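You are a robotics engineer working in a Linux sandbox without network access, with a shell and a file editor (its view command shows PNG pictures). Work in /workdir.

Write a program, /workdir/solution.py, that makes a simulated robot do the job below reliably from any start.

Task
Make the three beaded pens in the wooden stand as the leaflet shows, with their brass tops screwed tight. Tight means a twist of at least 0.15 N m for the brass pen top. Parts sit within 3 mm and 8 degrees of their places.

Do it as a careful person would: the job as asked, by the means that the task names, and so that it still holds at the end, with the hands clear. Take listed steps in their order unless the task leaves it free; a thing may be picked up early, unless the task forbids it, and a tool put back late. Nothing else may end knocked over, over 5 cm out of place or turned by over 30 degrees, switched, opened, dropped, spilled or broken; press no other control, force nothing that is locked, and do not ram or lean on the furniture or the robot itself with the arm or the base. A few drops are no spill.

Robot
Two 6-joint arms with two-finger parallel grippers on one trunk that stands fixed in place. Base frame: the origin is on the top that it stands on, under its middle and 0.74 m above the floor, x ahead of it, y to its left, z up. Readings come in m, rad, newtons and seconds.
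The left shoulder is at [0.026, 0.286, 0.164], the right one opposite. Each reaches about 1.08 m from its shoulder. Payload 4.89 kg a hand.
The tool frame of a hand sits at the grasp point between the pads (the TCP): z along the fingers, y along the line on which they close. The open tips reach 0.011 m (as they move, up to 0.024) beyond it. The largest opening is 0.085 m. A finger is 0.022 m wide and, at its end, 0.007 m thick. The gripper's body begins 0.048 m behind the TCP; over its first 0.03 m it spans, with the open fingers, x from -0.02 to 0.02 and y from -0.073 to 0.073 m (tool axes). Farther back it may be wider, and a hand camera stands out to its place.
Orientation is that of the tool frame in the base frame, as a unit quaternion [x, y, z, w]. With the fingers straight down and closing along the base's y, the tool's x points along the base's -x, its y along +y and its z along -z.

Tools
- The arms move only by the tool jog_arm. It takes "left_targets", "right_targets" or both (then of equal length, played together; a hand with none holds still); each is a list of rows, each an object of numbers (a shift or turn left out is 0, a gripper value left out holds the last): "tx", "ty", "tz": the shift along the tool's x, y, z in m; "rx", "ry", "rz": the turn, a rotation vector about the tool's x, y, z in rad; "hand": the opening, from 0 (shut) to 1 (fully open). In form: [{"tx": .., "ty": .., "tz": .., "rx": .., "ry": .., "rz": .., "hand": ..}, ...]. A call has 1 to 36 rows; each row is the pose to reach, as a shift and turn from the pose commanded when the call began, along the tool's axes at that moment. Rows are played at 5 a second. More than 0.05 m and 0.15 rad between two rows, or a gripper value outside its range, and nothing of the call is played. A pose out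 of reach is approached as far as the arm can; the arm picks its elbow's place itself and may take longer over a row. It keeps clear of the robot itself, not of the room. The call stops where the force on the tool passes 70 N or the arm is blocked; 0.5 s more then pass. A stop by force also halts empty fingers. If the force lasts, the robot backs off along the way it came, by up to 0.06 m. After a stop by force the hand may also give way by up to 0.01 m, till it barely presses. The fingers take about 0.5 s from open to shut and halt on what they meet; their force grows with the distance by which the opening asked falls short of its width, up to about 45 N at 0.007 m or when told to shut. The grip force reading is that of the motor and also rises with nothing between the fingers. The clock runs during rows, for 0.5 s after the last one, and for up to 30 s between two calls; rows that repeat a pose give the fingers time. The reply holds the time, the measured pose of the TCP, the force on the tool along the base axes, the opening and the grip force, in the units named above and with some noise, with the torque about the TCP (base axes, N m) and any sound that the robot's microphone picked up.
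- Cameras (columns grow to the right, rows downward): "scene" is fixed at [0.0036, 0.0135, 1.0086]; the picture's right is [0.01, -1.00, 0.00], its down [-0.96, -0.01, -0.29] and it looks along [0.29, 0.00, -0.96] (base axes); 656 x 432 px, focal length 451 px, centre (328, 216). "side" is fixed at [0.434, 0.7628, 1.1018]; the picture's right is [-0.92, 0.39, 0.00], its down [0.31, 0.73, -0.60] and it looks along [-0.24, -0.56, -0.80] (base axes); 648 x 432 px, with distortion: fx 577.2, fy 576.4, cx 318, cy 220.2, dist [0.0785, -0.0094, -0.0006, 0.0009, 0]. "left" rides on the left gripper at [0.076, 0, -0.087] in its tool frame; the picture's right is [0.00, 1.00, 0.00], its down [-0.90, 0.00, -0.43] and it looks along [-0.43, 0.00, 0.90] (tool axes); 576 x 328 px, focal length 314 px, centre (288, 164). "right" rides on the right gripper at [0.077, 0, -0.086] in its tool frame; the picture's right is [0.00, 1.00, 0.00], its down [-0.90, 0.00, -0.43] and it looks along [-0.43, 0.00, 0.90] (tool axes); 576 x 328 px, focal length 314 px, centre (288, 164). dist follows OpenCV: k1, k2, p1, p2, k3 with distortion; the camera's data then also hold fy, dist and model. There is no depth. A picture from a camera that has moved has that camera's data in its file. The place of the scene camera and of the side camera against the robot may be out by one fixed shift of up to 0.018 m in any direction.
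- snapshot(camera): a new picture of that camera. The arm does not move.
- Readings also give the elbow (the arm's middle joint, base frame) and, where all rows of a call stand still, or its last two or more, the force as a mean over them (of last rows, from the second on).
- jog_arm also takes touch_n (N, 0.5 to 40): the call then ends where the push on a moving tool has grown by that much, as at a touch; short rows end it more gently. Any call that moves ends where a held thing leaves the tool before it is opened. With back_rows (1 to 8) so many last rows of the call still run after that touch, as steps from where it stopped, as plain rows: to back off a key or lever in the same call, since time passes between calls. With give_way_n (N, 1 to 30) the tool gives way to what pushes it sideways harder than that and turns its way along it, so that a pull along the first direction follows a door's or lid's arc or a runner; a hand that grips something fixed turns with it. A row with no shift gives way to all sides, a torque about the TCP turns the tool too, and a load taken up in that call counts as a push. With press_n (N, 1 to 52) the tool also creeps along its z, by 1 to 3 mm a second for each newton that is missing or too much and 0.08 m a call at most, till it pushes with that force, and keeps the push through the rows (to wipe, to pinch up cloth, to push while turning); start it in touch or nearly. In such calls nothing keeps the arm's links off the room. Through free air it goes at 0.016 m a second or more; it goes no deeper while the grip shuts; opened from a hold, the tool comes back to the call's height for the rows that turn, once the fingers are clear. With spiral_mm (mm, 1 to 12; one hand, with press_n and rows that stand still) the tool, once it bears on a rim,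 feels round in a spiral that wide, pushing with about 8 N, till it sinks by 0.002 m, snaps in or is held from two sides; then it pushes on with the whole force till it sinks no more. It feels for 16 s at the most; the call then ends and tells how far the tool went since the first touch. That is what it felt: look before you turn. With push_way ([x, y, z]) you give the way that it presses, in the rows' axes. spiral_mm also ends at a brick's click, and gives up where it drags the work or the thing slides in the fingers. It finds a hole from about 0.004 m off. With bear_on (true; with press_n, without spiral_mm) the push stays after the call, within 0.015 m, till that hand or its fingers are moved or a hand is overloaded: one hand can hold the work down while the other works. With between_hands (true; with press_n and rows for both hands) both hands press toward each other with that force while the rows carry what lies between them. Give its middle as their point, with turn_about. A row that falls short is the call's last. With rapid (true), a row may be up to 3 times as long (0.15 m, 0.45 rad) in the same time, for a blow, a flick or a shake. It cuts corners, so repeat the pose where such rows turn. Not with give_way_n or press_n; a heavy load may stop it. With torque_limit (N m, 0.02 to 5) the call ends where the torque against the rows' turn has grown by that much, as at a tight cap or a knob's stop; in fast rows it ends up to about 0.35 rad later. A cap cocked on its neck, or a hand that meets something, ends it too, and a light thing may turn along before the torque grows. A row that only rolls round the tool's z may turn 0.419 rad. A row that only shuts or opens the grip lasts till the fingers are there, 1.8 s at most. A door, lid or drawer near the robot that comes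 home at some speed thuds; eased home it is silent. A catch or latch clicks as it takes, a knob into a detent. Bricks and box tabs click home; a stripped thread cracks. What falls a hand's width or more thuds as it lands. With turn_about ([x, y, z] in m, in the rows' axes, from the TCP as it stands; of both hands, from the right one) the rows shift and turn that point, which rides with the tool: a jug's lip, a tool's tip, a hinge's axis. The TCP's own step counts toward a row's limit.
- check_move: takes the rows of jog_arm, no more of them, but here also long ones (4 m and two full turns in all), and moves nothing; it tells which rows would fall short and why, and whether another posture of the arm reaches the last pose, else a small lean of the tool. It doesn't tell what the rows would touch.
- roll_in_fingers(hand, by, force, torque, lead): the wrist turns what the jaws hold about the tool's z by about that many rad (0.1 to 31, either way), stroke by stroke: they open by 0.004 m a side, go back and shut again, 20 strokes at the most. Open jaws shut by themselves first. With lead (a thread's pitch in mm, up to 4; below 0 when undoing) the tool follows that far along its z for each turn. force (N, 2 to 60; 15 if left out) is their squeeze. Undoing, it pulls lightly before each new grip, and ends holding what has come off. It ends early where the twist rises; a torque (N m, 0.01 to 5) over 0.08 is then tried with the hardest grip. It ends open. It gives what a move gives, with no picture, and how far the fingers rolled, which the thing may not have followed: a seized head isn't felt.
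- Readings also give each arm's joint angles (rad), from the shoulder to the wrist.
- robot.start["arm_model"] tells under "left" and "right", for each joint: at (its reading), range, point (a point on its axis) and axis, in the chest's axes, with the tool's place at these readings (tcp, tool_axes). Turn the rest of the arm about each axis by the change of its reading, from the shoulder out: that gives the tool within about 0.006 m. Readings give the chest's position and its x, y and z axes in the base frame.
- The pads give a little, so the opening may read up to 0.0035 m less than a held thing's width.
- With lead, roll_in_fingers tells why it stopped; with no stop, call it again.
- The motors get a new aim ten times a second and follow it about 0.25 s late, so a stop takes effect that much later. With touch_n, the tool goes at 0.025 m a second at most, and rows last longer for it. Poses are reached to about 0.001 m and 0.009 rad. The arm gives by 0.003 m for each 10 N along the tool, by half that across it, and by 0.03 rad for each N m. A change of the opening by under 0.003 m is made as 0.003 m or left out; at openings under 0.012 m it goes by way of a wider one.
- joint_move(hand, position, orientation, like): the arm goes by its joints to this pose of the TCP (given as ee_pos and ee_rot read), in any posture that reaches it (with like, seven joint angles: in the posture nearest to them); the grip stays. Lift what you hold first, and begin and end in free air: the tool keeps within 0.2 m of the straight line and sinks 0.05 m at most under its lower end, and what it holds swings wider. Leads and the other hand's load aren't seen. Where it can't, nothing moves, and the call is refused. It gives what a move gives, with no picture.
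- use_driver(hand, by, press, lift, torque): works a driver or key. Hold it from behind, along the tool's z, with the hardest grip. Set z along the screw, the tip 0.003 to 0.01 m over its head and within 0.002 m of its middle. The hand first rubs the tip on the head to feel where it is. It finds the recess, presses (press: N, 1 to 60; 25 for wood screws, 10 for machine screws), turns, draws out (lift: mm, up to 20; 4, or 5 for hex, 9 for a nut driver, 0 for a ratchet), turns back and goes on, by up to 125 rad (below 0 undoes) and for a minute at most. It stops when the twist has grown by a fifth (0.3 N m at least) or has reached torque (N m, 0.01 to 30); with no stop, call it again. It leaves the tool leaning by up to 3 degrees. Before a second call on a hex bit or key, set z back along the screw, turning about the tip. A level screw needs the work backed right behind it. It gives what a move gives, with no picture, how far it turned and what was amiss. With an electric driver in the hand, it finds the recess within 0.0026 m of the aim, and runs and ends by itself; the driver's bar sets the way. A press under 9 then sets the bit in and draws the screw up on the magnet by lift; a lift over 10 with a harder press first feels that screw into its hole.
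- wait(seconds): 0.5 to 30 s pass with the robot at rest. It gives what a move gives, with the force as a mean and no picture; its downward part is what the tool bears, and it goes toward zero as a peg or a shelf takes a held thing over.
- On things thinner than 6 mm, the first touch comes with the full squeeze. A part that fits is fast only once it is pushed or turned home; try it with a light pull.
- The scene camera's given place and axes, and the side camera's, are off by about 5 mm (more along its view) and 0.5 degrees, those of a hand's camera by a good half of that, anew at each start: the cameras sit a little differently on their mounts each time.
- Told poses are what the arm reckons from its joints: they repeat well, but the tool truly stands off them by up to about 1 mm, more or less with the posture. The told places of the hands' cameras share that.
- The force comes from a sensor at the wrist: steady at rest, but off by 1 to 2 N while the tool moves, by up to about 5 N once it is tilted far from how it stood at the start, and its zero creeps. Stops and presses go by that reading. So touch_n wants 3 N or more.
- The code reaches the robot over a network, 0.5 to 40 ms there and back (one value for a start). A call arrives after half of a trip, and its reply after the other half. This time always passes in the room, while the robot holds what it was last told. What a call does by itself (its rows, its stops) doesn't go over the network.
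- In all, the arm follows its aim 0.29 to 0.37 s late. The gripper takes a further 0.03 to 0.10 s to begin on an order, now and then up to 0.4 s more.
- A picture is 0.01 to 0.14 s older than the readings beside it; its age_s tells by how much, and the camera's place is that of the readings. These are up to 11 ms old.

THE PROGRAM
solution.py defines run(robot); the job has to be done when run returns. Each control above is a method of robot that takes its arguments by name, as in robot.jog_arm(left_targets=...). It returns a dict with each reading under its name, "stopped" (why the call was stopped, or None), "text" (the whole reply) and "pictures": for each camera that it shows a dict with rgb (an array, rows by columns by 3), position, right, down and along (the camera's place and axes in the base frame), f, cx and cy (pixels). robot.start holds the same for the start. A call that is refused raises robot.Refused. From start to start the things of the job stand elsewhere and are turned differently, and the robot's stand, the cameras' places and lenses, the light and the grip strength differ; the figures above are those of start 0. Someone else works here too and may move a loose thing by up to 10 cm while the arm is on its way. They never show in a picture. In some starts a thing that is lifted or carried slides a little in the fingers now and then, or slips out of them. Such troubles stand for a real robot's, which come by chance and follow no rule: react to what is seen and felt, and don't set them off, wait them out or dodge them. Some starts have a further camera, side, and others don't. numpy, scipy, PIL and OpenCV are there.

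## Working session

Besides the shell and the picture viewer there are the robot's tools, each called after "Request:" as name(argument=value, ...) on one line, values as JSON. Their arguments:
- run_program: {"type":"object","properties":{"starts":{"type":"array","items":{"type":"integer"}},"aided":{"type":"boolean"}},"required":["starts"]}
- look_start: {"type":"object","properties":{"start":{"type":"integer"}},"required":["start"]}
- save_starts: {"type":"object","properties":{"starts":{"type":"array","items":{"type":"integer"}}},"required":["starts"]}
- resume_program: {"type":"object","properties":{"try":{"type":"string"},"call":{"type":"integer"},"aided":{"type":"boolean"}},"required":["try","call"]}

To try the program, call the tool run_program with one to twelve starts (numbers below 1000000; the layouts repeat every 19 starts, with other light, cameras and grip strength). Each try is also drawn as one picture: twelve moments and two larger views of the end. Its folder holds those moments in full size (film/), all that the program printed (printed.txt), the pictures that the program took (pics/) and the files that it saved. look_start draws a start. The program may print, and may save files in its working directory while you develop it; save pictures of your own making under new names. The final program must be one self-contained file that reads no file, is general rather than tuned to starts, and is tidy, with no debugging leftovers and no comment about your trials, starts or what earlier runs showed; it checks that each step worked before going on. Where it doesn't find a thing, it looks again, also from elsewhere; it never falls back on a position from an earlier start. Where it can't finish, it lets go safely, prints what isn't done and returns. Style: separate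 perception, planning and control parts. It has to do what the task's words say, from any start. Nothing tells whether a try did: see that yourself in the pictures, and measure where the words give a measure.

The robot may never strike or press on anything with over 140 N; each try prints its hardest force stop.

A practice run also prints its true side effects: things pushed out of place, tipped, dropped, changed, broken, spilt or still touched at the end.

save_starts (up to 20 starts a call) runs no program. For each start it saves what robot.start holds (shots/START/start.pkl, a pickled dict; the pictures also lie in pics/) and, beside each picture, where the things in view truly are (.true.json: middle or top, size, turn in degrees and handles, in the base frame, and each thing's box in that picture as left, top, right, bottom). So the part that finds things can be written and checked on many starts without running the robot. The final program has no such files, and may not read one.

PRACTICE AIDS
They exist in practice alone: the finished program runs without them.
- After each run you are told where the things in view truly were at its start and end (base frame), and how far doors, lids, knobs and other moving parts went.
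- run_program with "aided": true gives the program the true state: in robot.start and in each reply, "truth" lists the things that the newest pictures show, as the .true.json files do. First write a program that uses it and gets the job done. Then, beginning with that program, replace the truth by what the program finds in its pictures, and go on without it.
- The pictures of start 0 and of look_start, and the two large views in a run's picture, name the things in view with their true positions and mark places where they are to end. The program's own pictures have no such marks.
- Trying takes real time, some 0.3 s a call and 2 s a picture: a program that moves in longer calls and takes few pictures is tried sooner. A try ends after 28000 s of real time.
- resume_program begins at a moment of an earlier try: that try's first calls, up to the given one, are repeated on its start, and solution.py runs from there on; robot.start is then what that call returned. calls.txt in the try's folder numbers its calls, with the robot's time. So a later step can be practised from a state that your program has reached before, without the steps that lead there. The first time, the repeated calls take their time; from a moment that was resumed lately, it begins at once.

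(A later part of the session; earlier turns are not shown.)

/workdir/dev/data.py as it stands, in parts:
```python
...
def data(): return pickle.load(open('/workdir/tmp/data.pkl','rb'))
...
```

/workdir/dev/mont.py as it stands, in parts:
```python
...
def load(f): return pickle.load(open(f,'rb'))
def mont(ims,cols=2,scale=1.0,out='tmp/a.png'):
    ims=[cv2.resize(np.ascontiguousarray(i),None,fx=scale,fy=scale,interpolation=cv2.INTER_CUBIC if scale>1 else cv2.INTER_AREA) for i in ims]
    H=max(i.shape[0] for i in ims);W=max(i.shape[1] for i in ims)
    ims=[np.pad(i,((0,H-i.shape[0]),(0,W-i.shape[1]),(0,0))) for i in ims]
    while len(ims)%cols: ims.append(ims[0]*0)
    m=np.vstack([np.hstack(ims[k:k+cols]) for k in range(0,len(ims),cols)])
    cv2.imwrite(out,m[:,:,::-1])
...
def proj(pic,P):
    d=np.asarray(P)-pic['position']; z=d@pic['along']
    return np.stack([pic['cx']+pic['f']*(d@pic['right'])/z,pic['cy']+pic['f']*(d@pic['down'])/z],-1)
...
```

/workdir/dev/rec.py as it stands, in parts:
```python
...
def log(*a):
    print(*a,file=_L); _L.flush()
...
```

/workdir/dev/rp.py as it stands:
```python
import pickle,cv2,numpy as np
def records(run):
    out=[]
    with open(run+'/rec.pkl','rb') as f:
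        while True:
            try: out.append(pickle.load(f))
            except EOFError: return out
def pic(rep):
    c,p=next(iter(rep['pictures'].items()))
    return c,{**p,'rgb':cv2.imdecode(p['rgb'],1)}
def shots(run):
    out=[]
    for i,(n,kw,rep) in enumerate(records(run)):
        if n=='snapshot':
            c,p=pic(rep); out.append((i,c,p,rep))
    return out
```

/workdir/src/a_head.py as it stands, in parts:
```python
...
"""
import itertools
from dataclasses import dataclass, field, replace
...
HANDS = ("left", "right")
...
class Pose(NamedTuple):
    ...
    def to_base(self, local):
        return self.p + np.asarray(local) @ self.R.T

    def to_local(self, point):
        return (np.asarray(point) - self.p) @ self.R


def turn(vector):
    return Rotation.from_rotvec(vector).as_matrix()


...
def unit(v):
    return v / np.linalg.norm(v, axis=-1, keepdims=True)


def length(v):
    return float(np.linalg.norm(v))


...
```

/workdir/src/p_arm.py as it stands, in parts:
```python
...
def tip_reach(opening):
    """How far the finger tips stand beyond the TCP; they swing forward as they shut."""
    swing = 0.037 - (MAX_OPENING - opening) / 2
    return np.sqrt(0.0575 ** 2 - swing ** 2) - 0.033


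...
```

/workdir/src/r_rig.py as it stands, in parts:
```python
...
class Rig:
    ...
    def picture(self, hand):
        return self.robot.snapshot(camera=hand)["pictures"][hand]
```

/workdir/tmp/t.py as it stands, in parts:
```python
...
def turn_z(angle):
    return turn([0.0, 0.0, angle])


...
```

View /workdir/tmp/a.png

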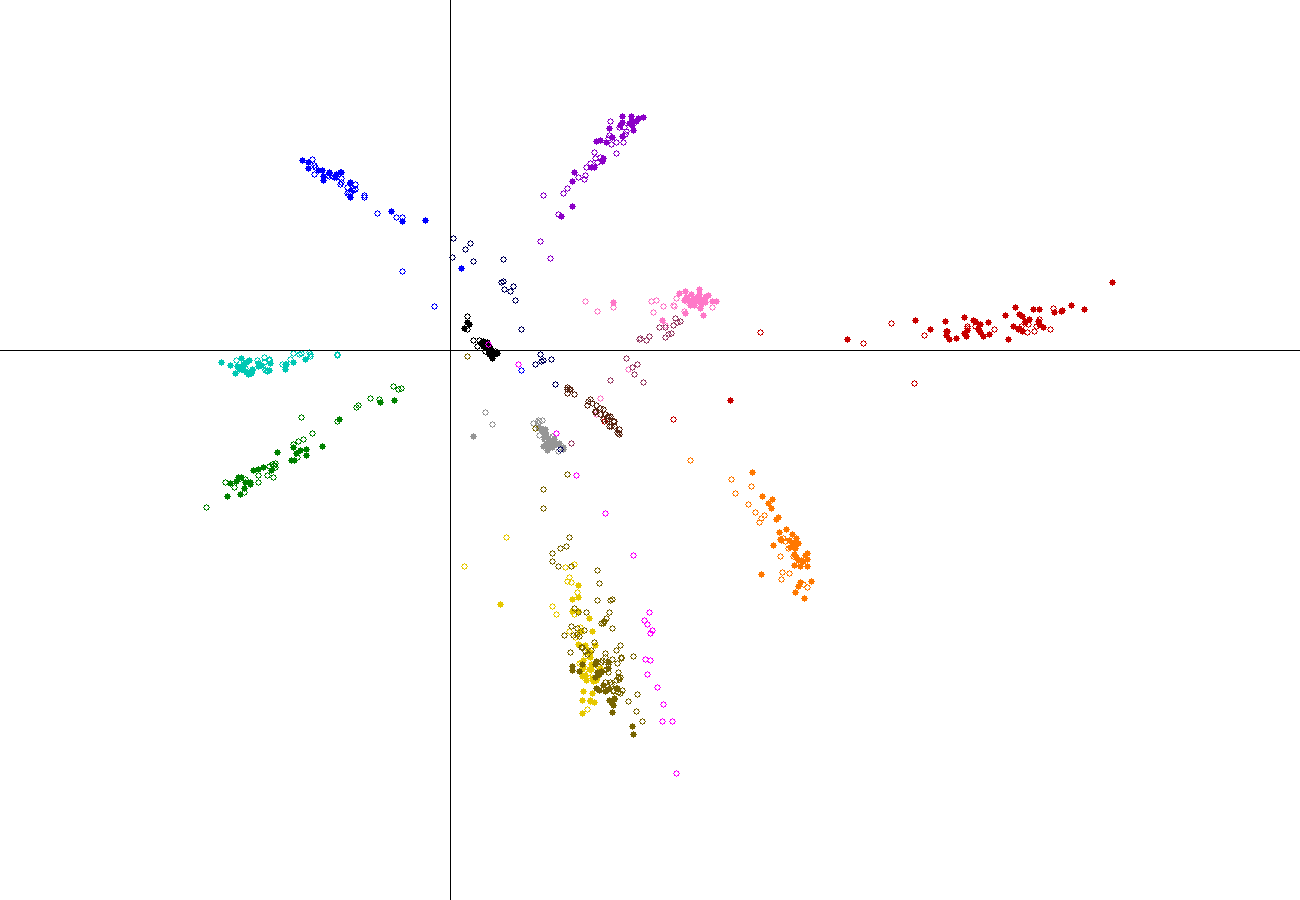

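```bash
cd /workdir && ls runs/00[3-9]*/v*.pkl runs/010*/v*.pkl | tr '\n' ' ' && python3 - <<'E'
import sys; sys.path.insert(0,'dev')
from mont import *
fs=sorted(glob.glob('runs/00[456]*/v*.pkl'))
ims=[]
for f in fs:
    im=load(f)['pic']['rgb'][20:260,198:378].copy(); cv2.putText(im,f[5:8]+f[-8:-4],(2,12),0,0.4,(255,0,0)); ims.append(im)
print(len(ims))
mont(ims[:28],7,1.45)
E
```

```text
runs/003_start13/v001_leaf.pkl runs/003_start13/v002_pens.pkl runs/003_start13/v003_pens.pkl runs/003_start13/v004_stand.pkl runs/003_start13/v005_stand.pkl runs/003_start13/v006_top.pkl runs/003_start13/v007_beads.pkl runs/003_start13/v008_beads.pkl runs/003_start13/v009_beads.pkl runs/004_start0/v001_right.pkl runs/004_start0/v002_right.pkl runs/004_start0/v003_right.pkl runs/004_start0/v004_right.pkl runs/004_start0/v005_right.pkl runs/004_start0/v006_right.pkl runs/005_start0/v001_left.pkl runs/005_start0/v002_left.pkl runs/005_start0/v003_left.pkl runs/005_start0/v004_left.pkl runs/005_start0/v005_left.pkl runs/005_start0/v006_left.pkl runs/005_start0/v007_left.pkl runs/005_start0/v008_left.pkl runs/005_start0/v009_left.pkl runs/005_start0/v010_left.pkl runs/005_start0/v011_left.pkl runs/005_start0/v012_left.pkl runs/005_start0/v013_right.pkl runs/005_start0/v014_right.pkl runs/005_start0/v015_right.pkl runs/005_start0/v016_right.pkl runs/006_start0/v001_right.pkl runs/006_start0/v002_right.pkl runs/006_start0/v003_right.pkl runs/006_start0/v004_right.pkl runs/006_start0/v005_right.pkl runs/006_start0/v006_right.pkl runs/006_start0/v007_right.pkl runs/009_start0/v001_left.pkl runs/009_start0/v002_left.pkl runs/009_start0/v003_right.pkl runs/009_start0/v004_scene.pkl runs/009_start0/v005_side.pkl runs/009_start0/v006_right.pkl 29ls: cannot access 'runs/010*/v*.pkl': No such file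 or directory
```

View /workdir/tmp/a.png

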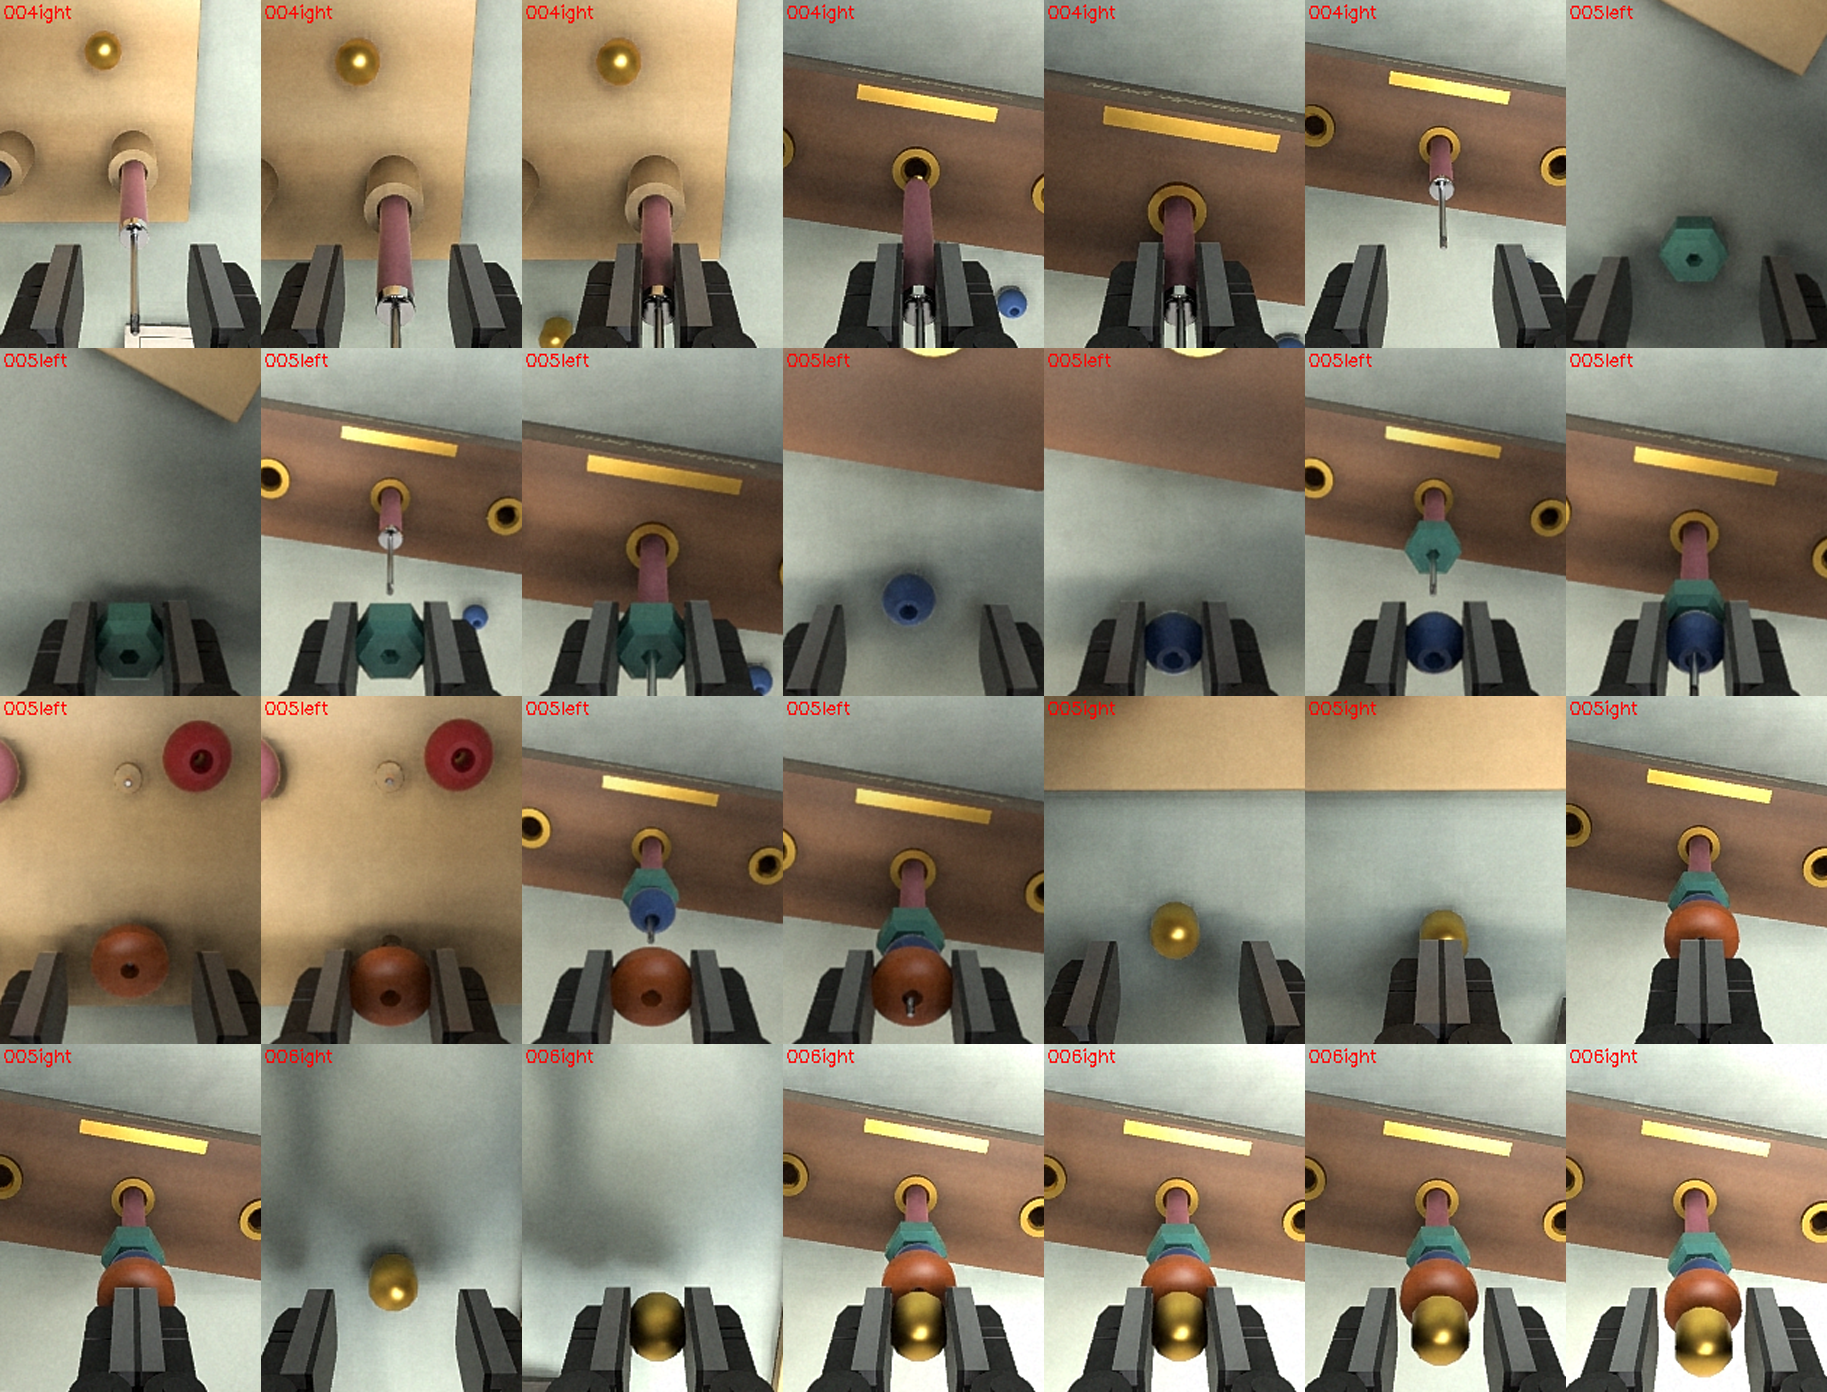

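```bash
cd /workdir && python3 - <<'E'
import sys; sys.path.insert(0,'dev')
from data import *; from mont import *
D=data()
ims=[]
for k in sorted(D):
    for v in D[k]['views']:
        if v['kind']=='close' and 'top' in v['name']:
            t=D[k]['T'][v['name']]
            u=proj(v['pic'],t['centre']).astype(int)
            im=cv2.resize(v['pic']['rgb'][u[1]-30:u[1]+30,u[0]-30:u[0]+30],None,fx=3.5,fy=3.5,interpolation=cv2.INTER_CUBIC)
            cv2.putText(im,'%d t%d z%d'%(k,t['tilt'],t['centre'][2]*1000),(2,14),0,0.5,(255,0,0),1); ims.append(im)
for k in sorted(D):
    for v in D[k]['views']:
        if v['kind']=='close' and 'top' not in v['name'] and 0<D[k]['T'][v['name']]['tilt']<180:
            t=D[k]['T'][v['name']]
            u=proj(v['pic'],t['centre']).astype(int)
            im=cv2.resize(v['pic']['rgb'][u[1]-30:u[1]+30,u[0]-30:u[0]+30],None,fx=3.5,fy=3.5,interpolation=cv2.INTER_CUBIC)
            cv2.putText(im,'%d t%d z%d'%(k,t['tilt'],t['centre'][2]*1000),(2,14),0,0.5,(255,0,0),1); ims.append(im)
print(len(ims))
mont(ims,8,1)
for k in sorted(D):
    for n,t in D[k]['T'].items():
        if t['tilt'] not in (0,180) or ('top' in n and t['tilt']): print(k,t)
E
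```

```text
26
2 {'name': 'brass pen top', 'centre': [0.358, -0.176, 0.008], 'size': [0.016, 0.016, 0.016], 'yaw': 124.0, 'tilt': 87, 'foot_top_z': [-0.003, 0.019]}
3 {'name': 'brass pen top', 'centre': [0.243, -0.138, 0.008], 'size': [0.016, 0.016, 0.016], 'yaw': -13.0, 'tilt': 87, 'foot_top_z': [-0.003, 0.019]}
4 {'name': 'blue round bead', 'centre': [0.151, 0.314, 0.009], 'size': [0.018, 0.017, 0.016], 'yaw': 107.0, 'tilt': 114, 'foot_top_z': [-0.005, 0.022]}
5 {'name': 'pink round bead', 'centre': [0.211, 0.233, 0.017], 'size': [0.018, 0.017, 0.016], 'yaw': -66.0, 'tilt': 66, 'foot_top_z': [0.002, 0.031]}
6 {'name': 'red round bead', 'centre': [0.344, 0.288, 0.021], 'size': [0.018, 0.017, 0.016], 'yaw': 154.0, 'tilt': 5, 'foot_top_z': [0.012, 0.03]}
9 {'name': 'red round bead', 'centre': [0.315, 0.336, 0.017], 'size': [0.018, 0.017, 0.016], 'yaw': 95.0, 'tilt': 66, 'foot_top_z': [0.002, 0.031]}
11 {'name': 'blue round bead', 'centre': [0.298, 0.239, 0.021], 'size': [0.018, 0.017, 0.016], 'yaw': -128.0, 'tilt': 5, 'foot_top_z': [0.012, 0.03]}
13 {'name': 'brass pen top', 'centre': [0.298, -0.205, 0.016], 'size': [0.016, 0.016, 0.016], 'yaw': 39.0, 'tilt': 180, 'foot_top_z': [0.008, 0.025]}
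16 {'name': 'brass pen top', 'centre': [0.163, -0.189, 0.017], 'size': [0.016, 0.016, 0.016], 'yaw': 110.0, 'tilt': 14, 'foot_top_z': [0.007, 0.028]}
17 {'name': 'brass pen top', 'centre': [0.292, -0.3, 0.017], 'size': [0.016, 0.016, 0.016], 'yaw': -64.0, 'tilt': 14, 'foot_top_z': [0.007, 0.028]}
18 {'name': 'brass pen top', 'centre': [0.249, -0.241, 0.017], 'size': [0.016, 0.016, 0.016], 'yaw': -105.0, 'tilt': 13, 'foot_top_z': [0.007, 0.028]}
```

View /workdir/tmp/a.png

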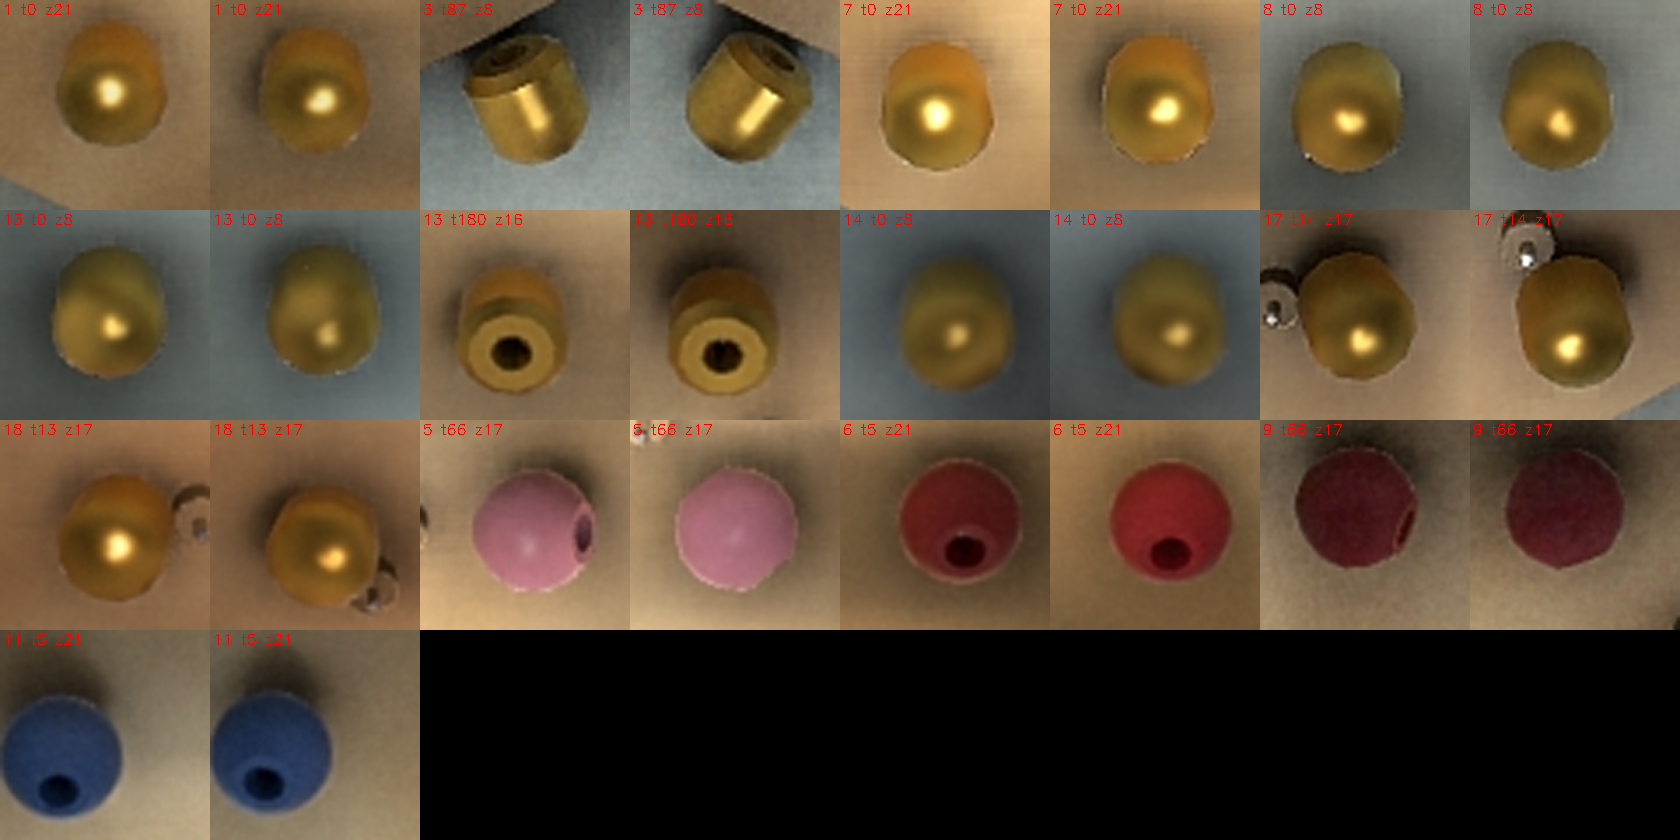

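```bash
cd /workdir && cat > src/b_kit.py <<'E'
# =============================================================================
# The kit
# =============================================================================

def circle(radius, z, sides=24):
    angles = np.arange(sides) * 2 * np.pi / sides
    return np.column_stack([radius * np.cos(angles), radius * np.sin(angles), np.full(sides, z)])


@dataclass(frozen=True)
class Shape:
    """A convex body of revolution about its z axis, around its middle."""
    profile: tuple
    sides: int = 24
    mouth: float = 0.0
    open_ends: tuple = (1, -1)

    @property
    def points(self):
        return np.vstack([circle(r, z, self.sides) for r, z in self.profile])

    @property
    def radius(self):
        return max(r for r, _ in self.profile)

    @property
    def width(self):
        """The size between the jaws."""
        return 2 * self.radius * np.cos(np.pi / self.sides)

    @property
    def half(self):
        return max(z for _, z in self.profile)

    def reach(self, R, way):
        """How far the body, turned by R, stands out from its middle along way."""
        return float((self.points @ R.T @ way).max())


def in_mm(*profile):
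    return tuple((r / 1000, z / 1000) for r, z in profile)


def mirrored(*profile):
    return in_mm(*profile, *((r, -z) for r, z in profile))


ROUND = Shape(mirrored((9.0, 0.9), (8.3, 3.7), (6.9, 6.1), (4.7, 8.0)), mouth=0.0031)
DISC = Shape(mirrored((12.0, 1.2), (11.0, 3.4), (8.5, 5.0)), mouth=0.0026)
FACETED = Shape(mirrored((11.55, 3.0), (7.5, 7.0)), sides=6, mouth=0.0029)
TOP = Shape(in_mm((6.0, -8.25), (8.0, -6.3), (8.0, 4.0), (6.0, 6.8), (3.0, 8.25)), mouth=0.0027, open_ends=(-1,))
BARREL = Shape(in_mm((5.0, -44.0), (5.0, 44.0)), open_ends=())


class Kind(NamedTuple):
    name: str
    colour: str
    shape: Shape


def bead(colour, form):
    shape = {"round": ROUND, "disc": DISC, "faceted": FACETED}[form]
    return Kind(f"{colour} {form} bead", colour, shape)


def pen(colour):
    return Kind(f"{colour} pen", colour, BARREL)


BRASS_TOP = Kind("brass top", "brass", TOP)

# The leaflet: the pens from left to right, seen from the stand's brass plate, and their beads from below.
LEAFLET = (
    (pen("gold"), (bead("red", "round"), bead("white", "disc"), bead("green", "faceted"))),
    (pen("pink"), (bead("teal", "faceted"), bead("blue", "round"), bead("orange", "disc"))),
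    (pen("navy"), (bead("yellow", "disc"), bead("purple", "faceted"), bead("pink", "round"))))


E
cat > src/c_view.py <<'E'
# =============================================================================
# Perception: pictures
# =============================================================================

# Hues as (log red/green, log blue/green) against the table's, and how pale a sheen may make them.
HUES = {
    "table": (-0.01, 0.01, 1.0), "white": (0.08, 0.01, 1.0), "board": (0.20, -0.23, 0.65),
    "walnut": (0.35, -0.19, 0.65), "red": (1.15, 0.07, 0.6), "pink": (0.50, 0.12, 0.6),
    "orange": (0.70, -0.52, 0.65), "yellow": (0.28, -0.80, 0.55), "purple": (0.36, 0.57, 0.5),
    "blue": (-0.26, 0.46, 0.45), "teal": (-0.41, -0.05, 0.55), "green": (-0.42, -0.34, 0.45),
    "navy": (0.03, 0.32, 0.6), "brass": (0.35, -0.90, 0.5), "gold": (0.45, -0.90, 0.6)}
LOOKALIKES = ({"yellow", "brass", "gold"}, {"blue", "navy"})
HUE_STEP, HUE_CELLS = 0.0125, 256


def hue_of(rgb):
    return np.log((rgb[..., [0, 2]] + 6.0) / (rgb[..., 1:2] + 6.0))


@functools.cache
def hue_tables():
    """For each colour, a table over all hues of how surely they are that colour."""
    scale = (np.arange(HUE_CELLS) - HUE_CELLS // 2) * HUE_STEP
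    white = np.array(HUES["white"][:2])
    hues = np.stack(np.meshgrid(scale, scale, indexing="ij"), -1) - white
    fits = {}
    for name, (*hue, palest) in HUES.items():
        full = hue - white
        strength = np.clip(hues @ full / max(full @ full, 1e-9), palest, 1.6 if palest < 1 else 1)
        spread = 0.03 + 0.08 * length(full) * strength
        miss = np.linalg.norm(hues - strength[..., None] * full, axis=-1) / spread
        fits[name] = (1 + miss ** 2 / 4) ** -3
    tables = {}
    for name, fit in fits.items():
        alike = next((group for group in LOOKALIKES if name in group), {name})
        rivals = sum(f for rival, f in fits.items() if rival not in alike)
        tables[name] = (fit / (fit + rivals + 0.002)).astype(np.float32)
    return tables


@dataclass
class Lens:
    """How a hand camera differs from its told data: its seat on the mount, and its colour cast."""
    seat: np.ndarray = field(default_factory=lambda: np.zeros(6))
    cast: np.ndarray = field(default_factory=lambda: np.zeros(2))


def finger_blocks(opening):
    """Convex pieces of the fingers in the tool frame."""
    gap, tip = opening / 2, tip_reach(opening)
    pad = list(itertools.product((-0.011, 0.011), (gap, gap + 0.007), (tip, tip - 0.038)))
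    back = list(itertools.product((-0.008, 0.008), (gap + 0.002, gap + 0.013), (tip - 0.010, tip - 0.038)))
    link = list(itertools.product((-0.015, 0.015), (gap + 0.002, gap + 0.030), (tip - 0.036, tip - 0.055)))
    return [np.array(block) * [1, side, 1] for block in (pad, back, link) for side in (1, -1)]


class View:
    """A picture of a hand camera, with the means to relate it to the base frame."""

    def __init__(self, picture, hand, opening, lens):
        self.picture, self.hand, self.opening = picture, hand, opening
        axes = np.column_stack([picture["right"], picture["down"], picture["along"]])
        self.camera = Pose(picture["position"] + hand.R @ lens.seat[:3], turn(hand.R @ lens.seat[3:]) @ axes)
        self.focal, self.centre = picture["f"], np.array([picture["cx"], picture["cy"]]) - 0.5
        self.rgb = picture["rgb"].astype(np.float32)
        cells = (hue_of(cv2.GaussianBlur(self.rgb, (0, 0), 0.7)) - lens.cast) / HUE_STEP + HUE_CELLS // 2
        self.hue_cells = tuple(np.moveaxis(np.clip(cells.round(), 0, HUE_CELLS - 1).astype(np.uint8), -1, 0))
        self.free = np.ones(self.rgb.shape[:2], np.float32)
        for block in finger_blocks(opening):
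            self.hide(hand.to_base(block))

    def project(self, points):
        local = self.camera.to_local(points)
        return self.centre + self.focal * local[..., :2] / np.maximum(local[..., 2:], 1e-3)

    def scale(self, point):
        """Pixels to the metre at a point."""
        return self.focal / self.camera.to_local(point)[..., 2]

    def hide(self, corners):
        """Mark the picture of a convex body as not to be looked at."""
        hull = cv2.convexHull(np.clip(self.project(corners), -1e4, 1e4).round().astype(np.int32))
        cv2.fillConvexPoly(self.free, hull, 0)

    def likeness(self, colour):
        return hue_tables()[colour][self.hue_cells]

    def shows(self, points):
        return sample(self.free, self.project(points)) > 0.99


def sample(image, uv):
    """The image at the given pixel places; zero outside of it."""
    places = np.asarray(uv, np.float32)
    values = cv2.remap(image, places.reshape(len(places), -1, 2), None, cv2.INTER_LINEAR)
    return values.reshape(places.shape[:-1] + image.shape[2:])


# =============================================================================
# Perception: fitting outlines to edges
# =============================================================================

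class Trace(NamedTuple):
    """An outline to look for: points of a body, their outward normals in the view, and a map
    that is high inside of the outline."""
    view: View
    points: np.ndarray
    normals: np.ndarray
    inside: np.ndarray
    masked: bool = True


def silhouette(view, pose, points, spacing=3.0):
    """Points of a convex body along its outline in a view, and the outward normals there."""
    uv = view.project(pose.to_base(points))
    corners = cv2.convexHull(uv.astype(np.float32), returnPoints=False)[:, 0]
    corners = np.append(corners, corners[0])
    sides = np.diff(uv[corners], axis=0)
    run = np.concatenate([[0], np.cumsum(np.linalg.norm(sides, axis=1))])
    count = int(np.clip(run[-1] / spacing, 12, 120))
    marks = (np.arange(count) + 0.5) * run[-1] / count
    k = np.searchsorted(run, marks) - 1
    share = ((marks - run[k]) / np.diff(run)[k])[:, None]
    return ((1 - share) * points[corners[k]] + share * points[corners[k + 1]],
            unit(sides[k])[:, ::-1] * [1, -1])


def find_edges(trace, uv, reach):
    """How far out along the normals the edge lies, how clear it is (0 to 1), and where it can be seen."""
    offsets = np.arange(-reach - 2, reach + 2.1, 0.5)
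    rays = uv[:, None] + offsets[:, None] * trace.normals[:, None]
    along = trace.normals[:, None, ::-1] * [1, -1]
    colour, inside = (sum(sample(image, rays + k * along) for k in (-1, 0, 1)) / 3
                      for image in (trace.view.rgb, trace.inside))
    steep = np.linalg.norm(colour[:, 5:-3] - colour[:, 3:-5], axis=-1)
    drop = np.maximum(inside[:, :-8] - inside[:, 8:], 0)
    score = steep * drop * np.exp(-0.5 * (offsets[4:-4] / reach) ** 2)
    near = np.abs(np.arange(score.shape[1]) - score.argmax(1)[:, None]) <= 2
    peak = near * np.maximum(steep - 0.5 * (near * steep).max(1, keepdims=True), 0) + 1e-9
    field_of_view = trace.view.free if trace.masked else np.ones_like(trace.view.free)
    seen = sample(field_of_view, rays[:, len(offsets) // 2 - 4:len(offsets) // 2 + 5]).min(1) > 0.99
    return peak @ offsets[4:-4] / peak.sum(1), (near * drop).max(1) * seen, seen


class Fit(NamedTuple):
    pose: Pose
    support: float
    seen: float


def fit_outlines(traces_of, guess, freedom, reaches):
    """Move a body from the pose guess till its outlines lie on edges.

    freedom has one row for each way that it may move: a shift and a turn (base axes) of one
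    likely size. support is the share of the visible outline that ends on a clear edge.
    """
    def moved(x):
        step = x @ freedom
        return Pose(guess.p + step[:3], turn(step[3:]) @ guess.R)

    def heights(x):
        pose = moved(x)
        return np.concatenate([(t.view.project(pose.to_base(t.points)) * t.normals).sum(1) for t in traces])

    x = np.zeros(len(freedom))
    for reach in reaches:
        pose = moved(x)
        traces = traces_of(pose)
        found = [find_edges(t, t.view.project(pose.to_base(t.points)), reach) for t in traces]
        offsets, clear, seen = map(np.concatenate, zip(*found))
        now = heights(x)
        slopes = np.column_stack([(heights(x + 0.01 * way) - now) / 0.01 for way in np.eye(len(x))])
        change, misses = np.zeros_like(x), offsets
        for width in (reach, reach / 2, reach / 4, reach / 4):
            weights = clear / (1 + (misses / max(width, 0.5)) ** 2) ** 2
            change = np.linalg.solve((slopes.T * weights) @ slopes + np.eye(len(x)),
                                     (slopes.T * weights) @ offsets - x)
            misses = offsets - slopes @ change
        x = x + change
    hits = np.minimum(clear / 0.4, 1) * np.exp(-0.5 * (misses / 0.7) ** 2)
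    return Fit(moved(x), float(hits.sum() / max(seen.sum(), 1)), float(seen.mean()))


def freedom(shifts, turns=(0, 0, 0), axes=np.eye(3)):
    """Ways to move along and about the given axes, by the given likely sizes."""
    ways = np.diag([*shifts, *turns]) @ np.kron(np.eye(2), axes.T)
    return ways[ways.any(1)]


E
sed -i 's/^import itertools/import functools\nimport itertools/' src/a_head.py
cat > dev/lib.py <<'E'
import glob,sys,os
sys.path.insert(0,os.path.dirname(__file__))
exec(compile(''.join(open(f).read() for f in sorted(glob.glob('/workdir/src/*.py'))),'lib','exec'))
from data import data,records,pic
from mont import mont
def mkview(v,lens=None): return View(v['pic'],Pose(v['p'],v['R']),v['opening'],lens or Lens())
def draw(view,traces,pose,centre,half=35,z=5,gamma=0.7,label=''):
    c=np.round(view.project(centre)).astype(int); o=c-half
    im=np.pad(view.picture['rgb'],((400,400),(400,400),(0,0)))[o[1]+400:o[1]+400+2*half,o[0]+400:o[0]+400+2*half]
    im=cv2.resize((255*(im/255.)**gamma).astype(np.uint8),None,fx=z,fy=z,interpolation=cv2.INTER_CUBIC)
    for t in traces:
        if t.view is not view: continue
        for u in view.project(pose.to_base(t.points)): cv2.circle(im,tuple(((u-o+.5)*z).astype(int)),1,(0,255,0),-1)
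    cv2.putText(im,label,(2,12),0,0.42,(255,255,0),1)
    return im
E
cat > tmp/cal.py <<'E'
import sys; sys.path.insert(0,'dev')
from lib import *
D=data()
def pad_edges(opening,dg=0,dt=0):
    gap,tip=opening/2+dg,tip_reach(opening)+dt
    E=[((.011,gap+.002,tip),(.011,gap+.0055,tip),(0,0,1),4),
       ((.008,gap,tip),(-.007,gap,tip),(0,-1,0),6),
       ((-.011,gap,tip-.004),(-.011,gap,tip-.024),(0,-1,0),8)]
    P=[];Q=[];O=[]
    for s in (1,-1):
        for a,b,o,n in E:
            pts=np.linspace(a,b,n)*[1,s,1]; P.append(pts); Q.append(np.tile(np.subtract(b,a)*[1,s,1],(n,1))); O.append(np.tile(np.array(o)*[1,s,1],(n,1)))
    return np.vstack(P),np.vstack(Q),np.vstack(O)
def dark(view):
    b=view.rgb.mean(-1); return np.clip(1.3-1.3*b/cv2.dilate(b,np.ones((9,9))),0,1)
ims=[]
for k in (0,11,17,5):
  for h in HANDS:
    vs=[mkview(v) for v in D[k]['views'] if v['hand']==h and v['kind']=='survey']
    for v in vs: v.camera=Pose(v.hand.to_local(v.camera.p),v.hand.R.T@v.camera.R)
    P,Q,O=pad_edges(.0853)
    def traces(pose):
        out=[]
        for v in vs:
            u=v.project(pose.to_base(P)); t=unit(v.project(pose.to_base(P+.01*Q))-u); n=t[:,::-1]*[1,-1]
            n*=np.sign(((v.project(pose.to_base(P+1e-4*O))-u)*n).sum(1))[:,None]
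            out.append(Trace(v,P,n,dark(v),False))
        return out
    f=fit_outlines(traces,Pose(np.zeros(3),np.eye(3)),freedom([.003]*3),(20,12,6,3,2,2))
    print(k,h,(f.pose.p*1000).round(2),f.support,f.seen,vs[0].camera.p)
    for s in (1,-1): ims.append(draw(vs[0],traces(f.pose),f.pose,np.array([0,s*.043,-.005]),half=50,z=4))
mont(ims,4)
E
python3 tmp/cal.py
```

```text
0 left [-0.1  -0.29  2.63] 0.647515715098099 1.0 [ 0.07693362 -0.00014031 -0.08652727]
0 right [ 3.26  1.46 -0.7 ] 0.7449517539980465 1.0 [ 0.07530105 -0.00014144 -0.08680105]
11 left [-3.03 -5.68 -1.2 ] 0.6831245490429813 1.0 [ 7.58000432e-02 -3.05515043e-05 -8.65999568e-02]
11 right [ 2.77 -0.77 -1.51] 0.5696324401244586 1.0 [ 0.07707872 -0.00031281 -0.08701168]
17 left [3.87 1.56 0.53] 0.6402231082312608 1.0 [ 0.07700003 -0.00015336 -0.08650007]
17 right [-3.   -1.84 -0.39] 0.6490171726792187 1.0 [ 0.0752     -0.00055332 -0.08720191]
5 left [-0.8   0.42  3.23] 0.5646398255243326 1.0 [ 0.07663405 -0.00013932 -0.086426  ]
5 right [ 0.4  -0.35  0.25] 0.5697370401930819 1.0 [ 0.0758      0.00084667 -0.08719795]
```

View /workdir/tmp/a.png

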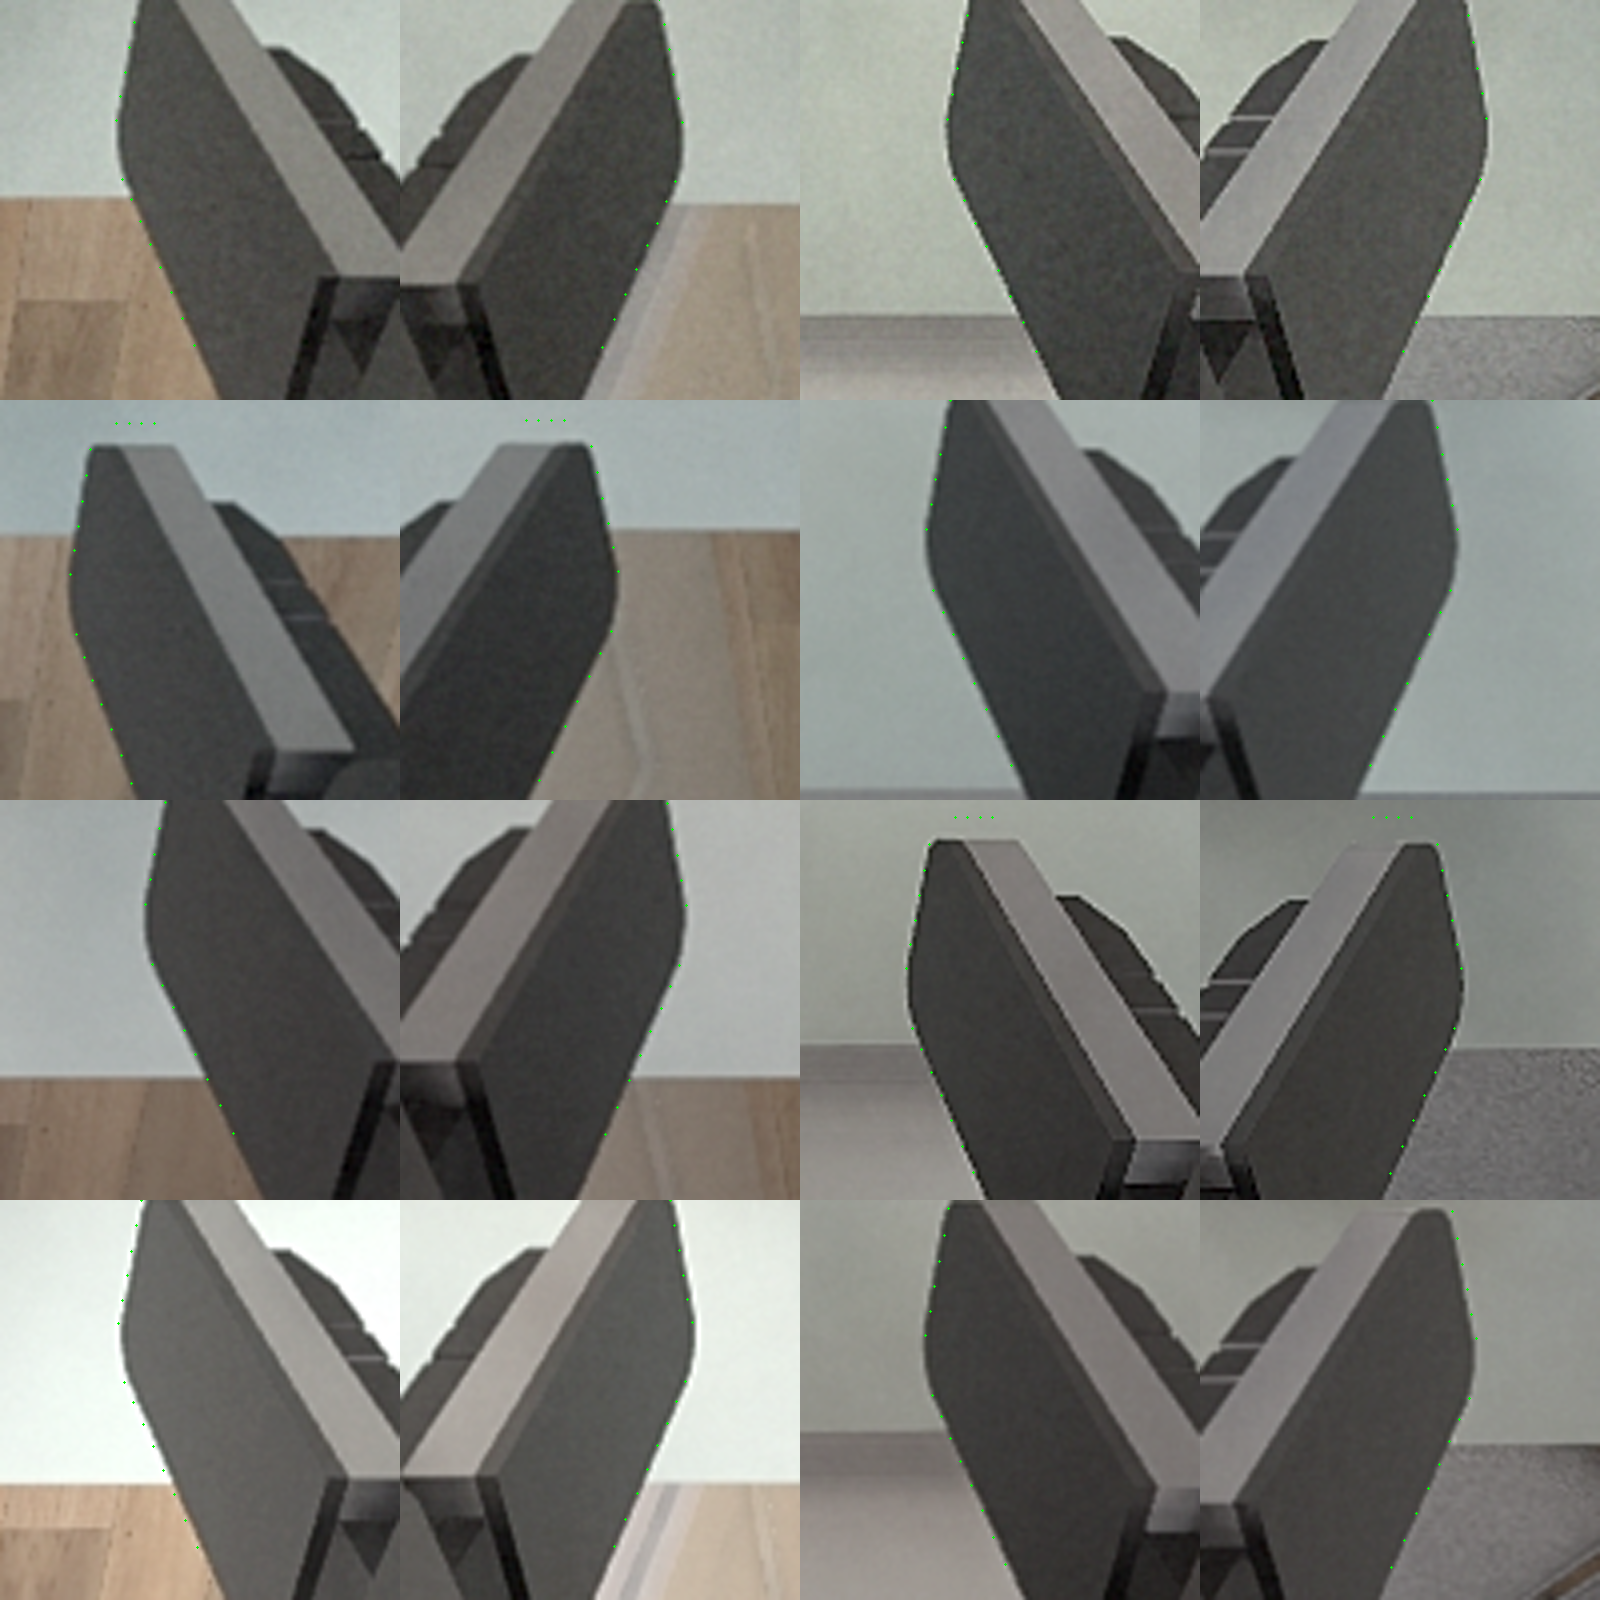

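```bash
cd /workdir && cat >> dev/lib.py <<'E'
def kind_of(name):
    name=name.strip('+')
    if 'top' in name: return BRASS_TOP
    c,f,_=name.split()
    return pen('navy' if c=='blue' else c) if f=='beadable' else bead(c,f)
def cast_of(views):
    out=[]
    for v in views:
        h=hue_of(v.rgb[:200]); ok=(np.abs(h).max(-1)<0.2)&(v.rgb[:200].max(-1)<250)&(v.rgb[:200,:,1]>70)
        out.append(h[:,150:426][ok[:,150:426]])
    return np.median(np.vstack(out),0)
def lenses(d):
    return {h:Lens(cast=cast_of([mkview(v) for v in d['views'] if v['hand']==h and v['kind']=='survey'])) for h in HANDS}
E
cat > tmp/sh.py <<'E'
import sys; sys.path.insert(0,'dev')
from lib import *
D=data()
ims=[]
for k in range(0,19,2):
    L=lenses(D[k])
    for v in [v for v in D[k]['views'] if v['kind']=='close'][::2]:
        t=D[k]['T'][v['name']]
        if t['tilt'] not in (0,180): continue
        K=kind_of(v['name']); V=mkview(v,L[v['hand']])
        ins=V.likeness(K.colour)
        tr=lambda pose:[Trace(V,*silhouette(V,pose,K.shape.points),ins)]
        g=Pose(np.array(t['centre']),turn_z(np.radians(t['yaw'])))
        f=fit_outlines(tr,g,freedom([.004,.004,.0],(0,0,.1*(K.shape.sides==6))),(14,8,4,2,2))
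        ims.append(draw(V,tr(f.pose),f.pose,f.pose.p,half=33,z=4,label='%d %s %.2f'%(k,K.colour,f.support)))
mont(ims,7)
E
python3 tmp/sh.py
```

```text
(no output)
```

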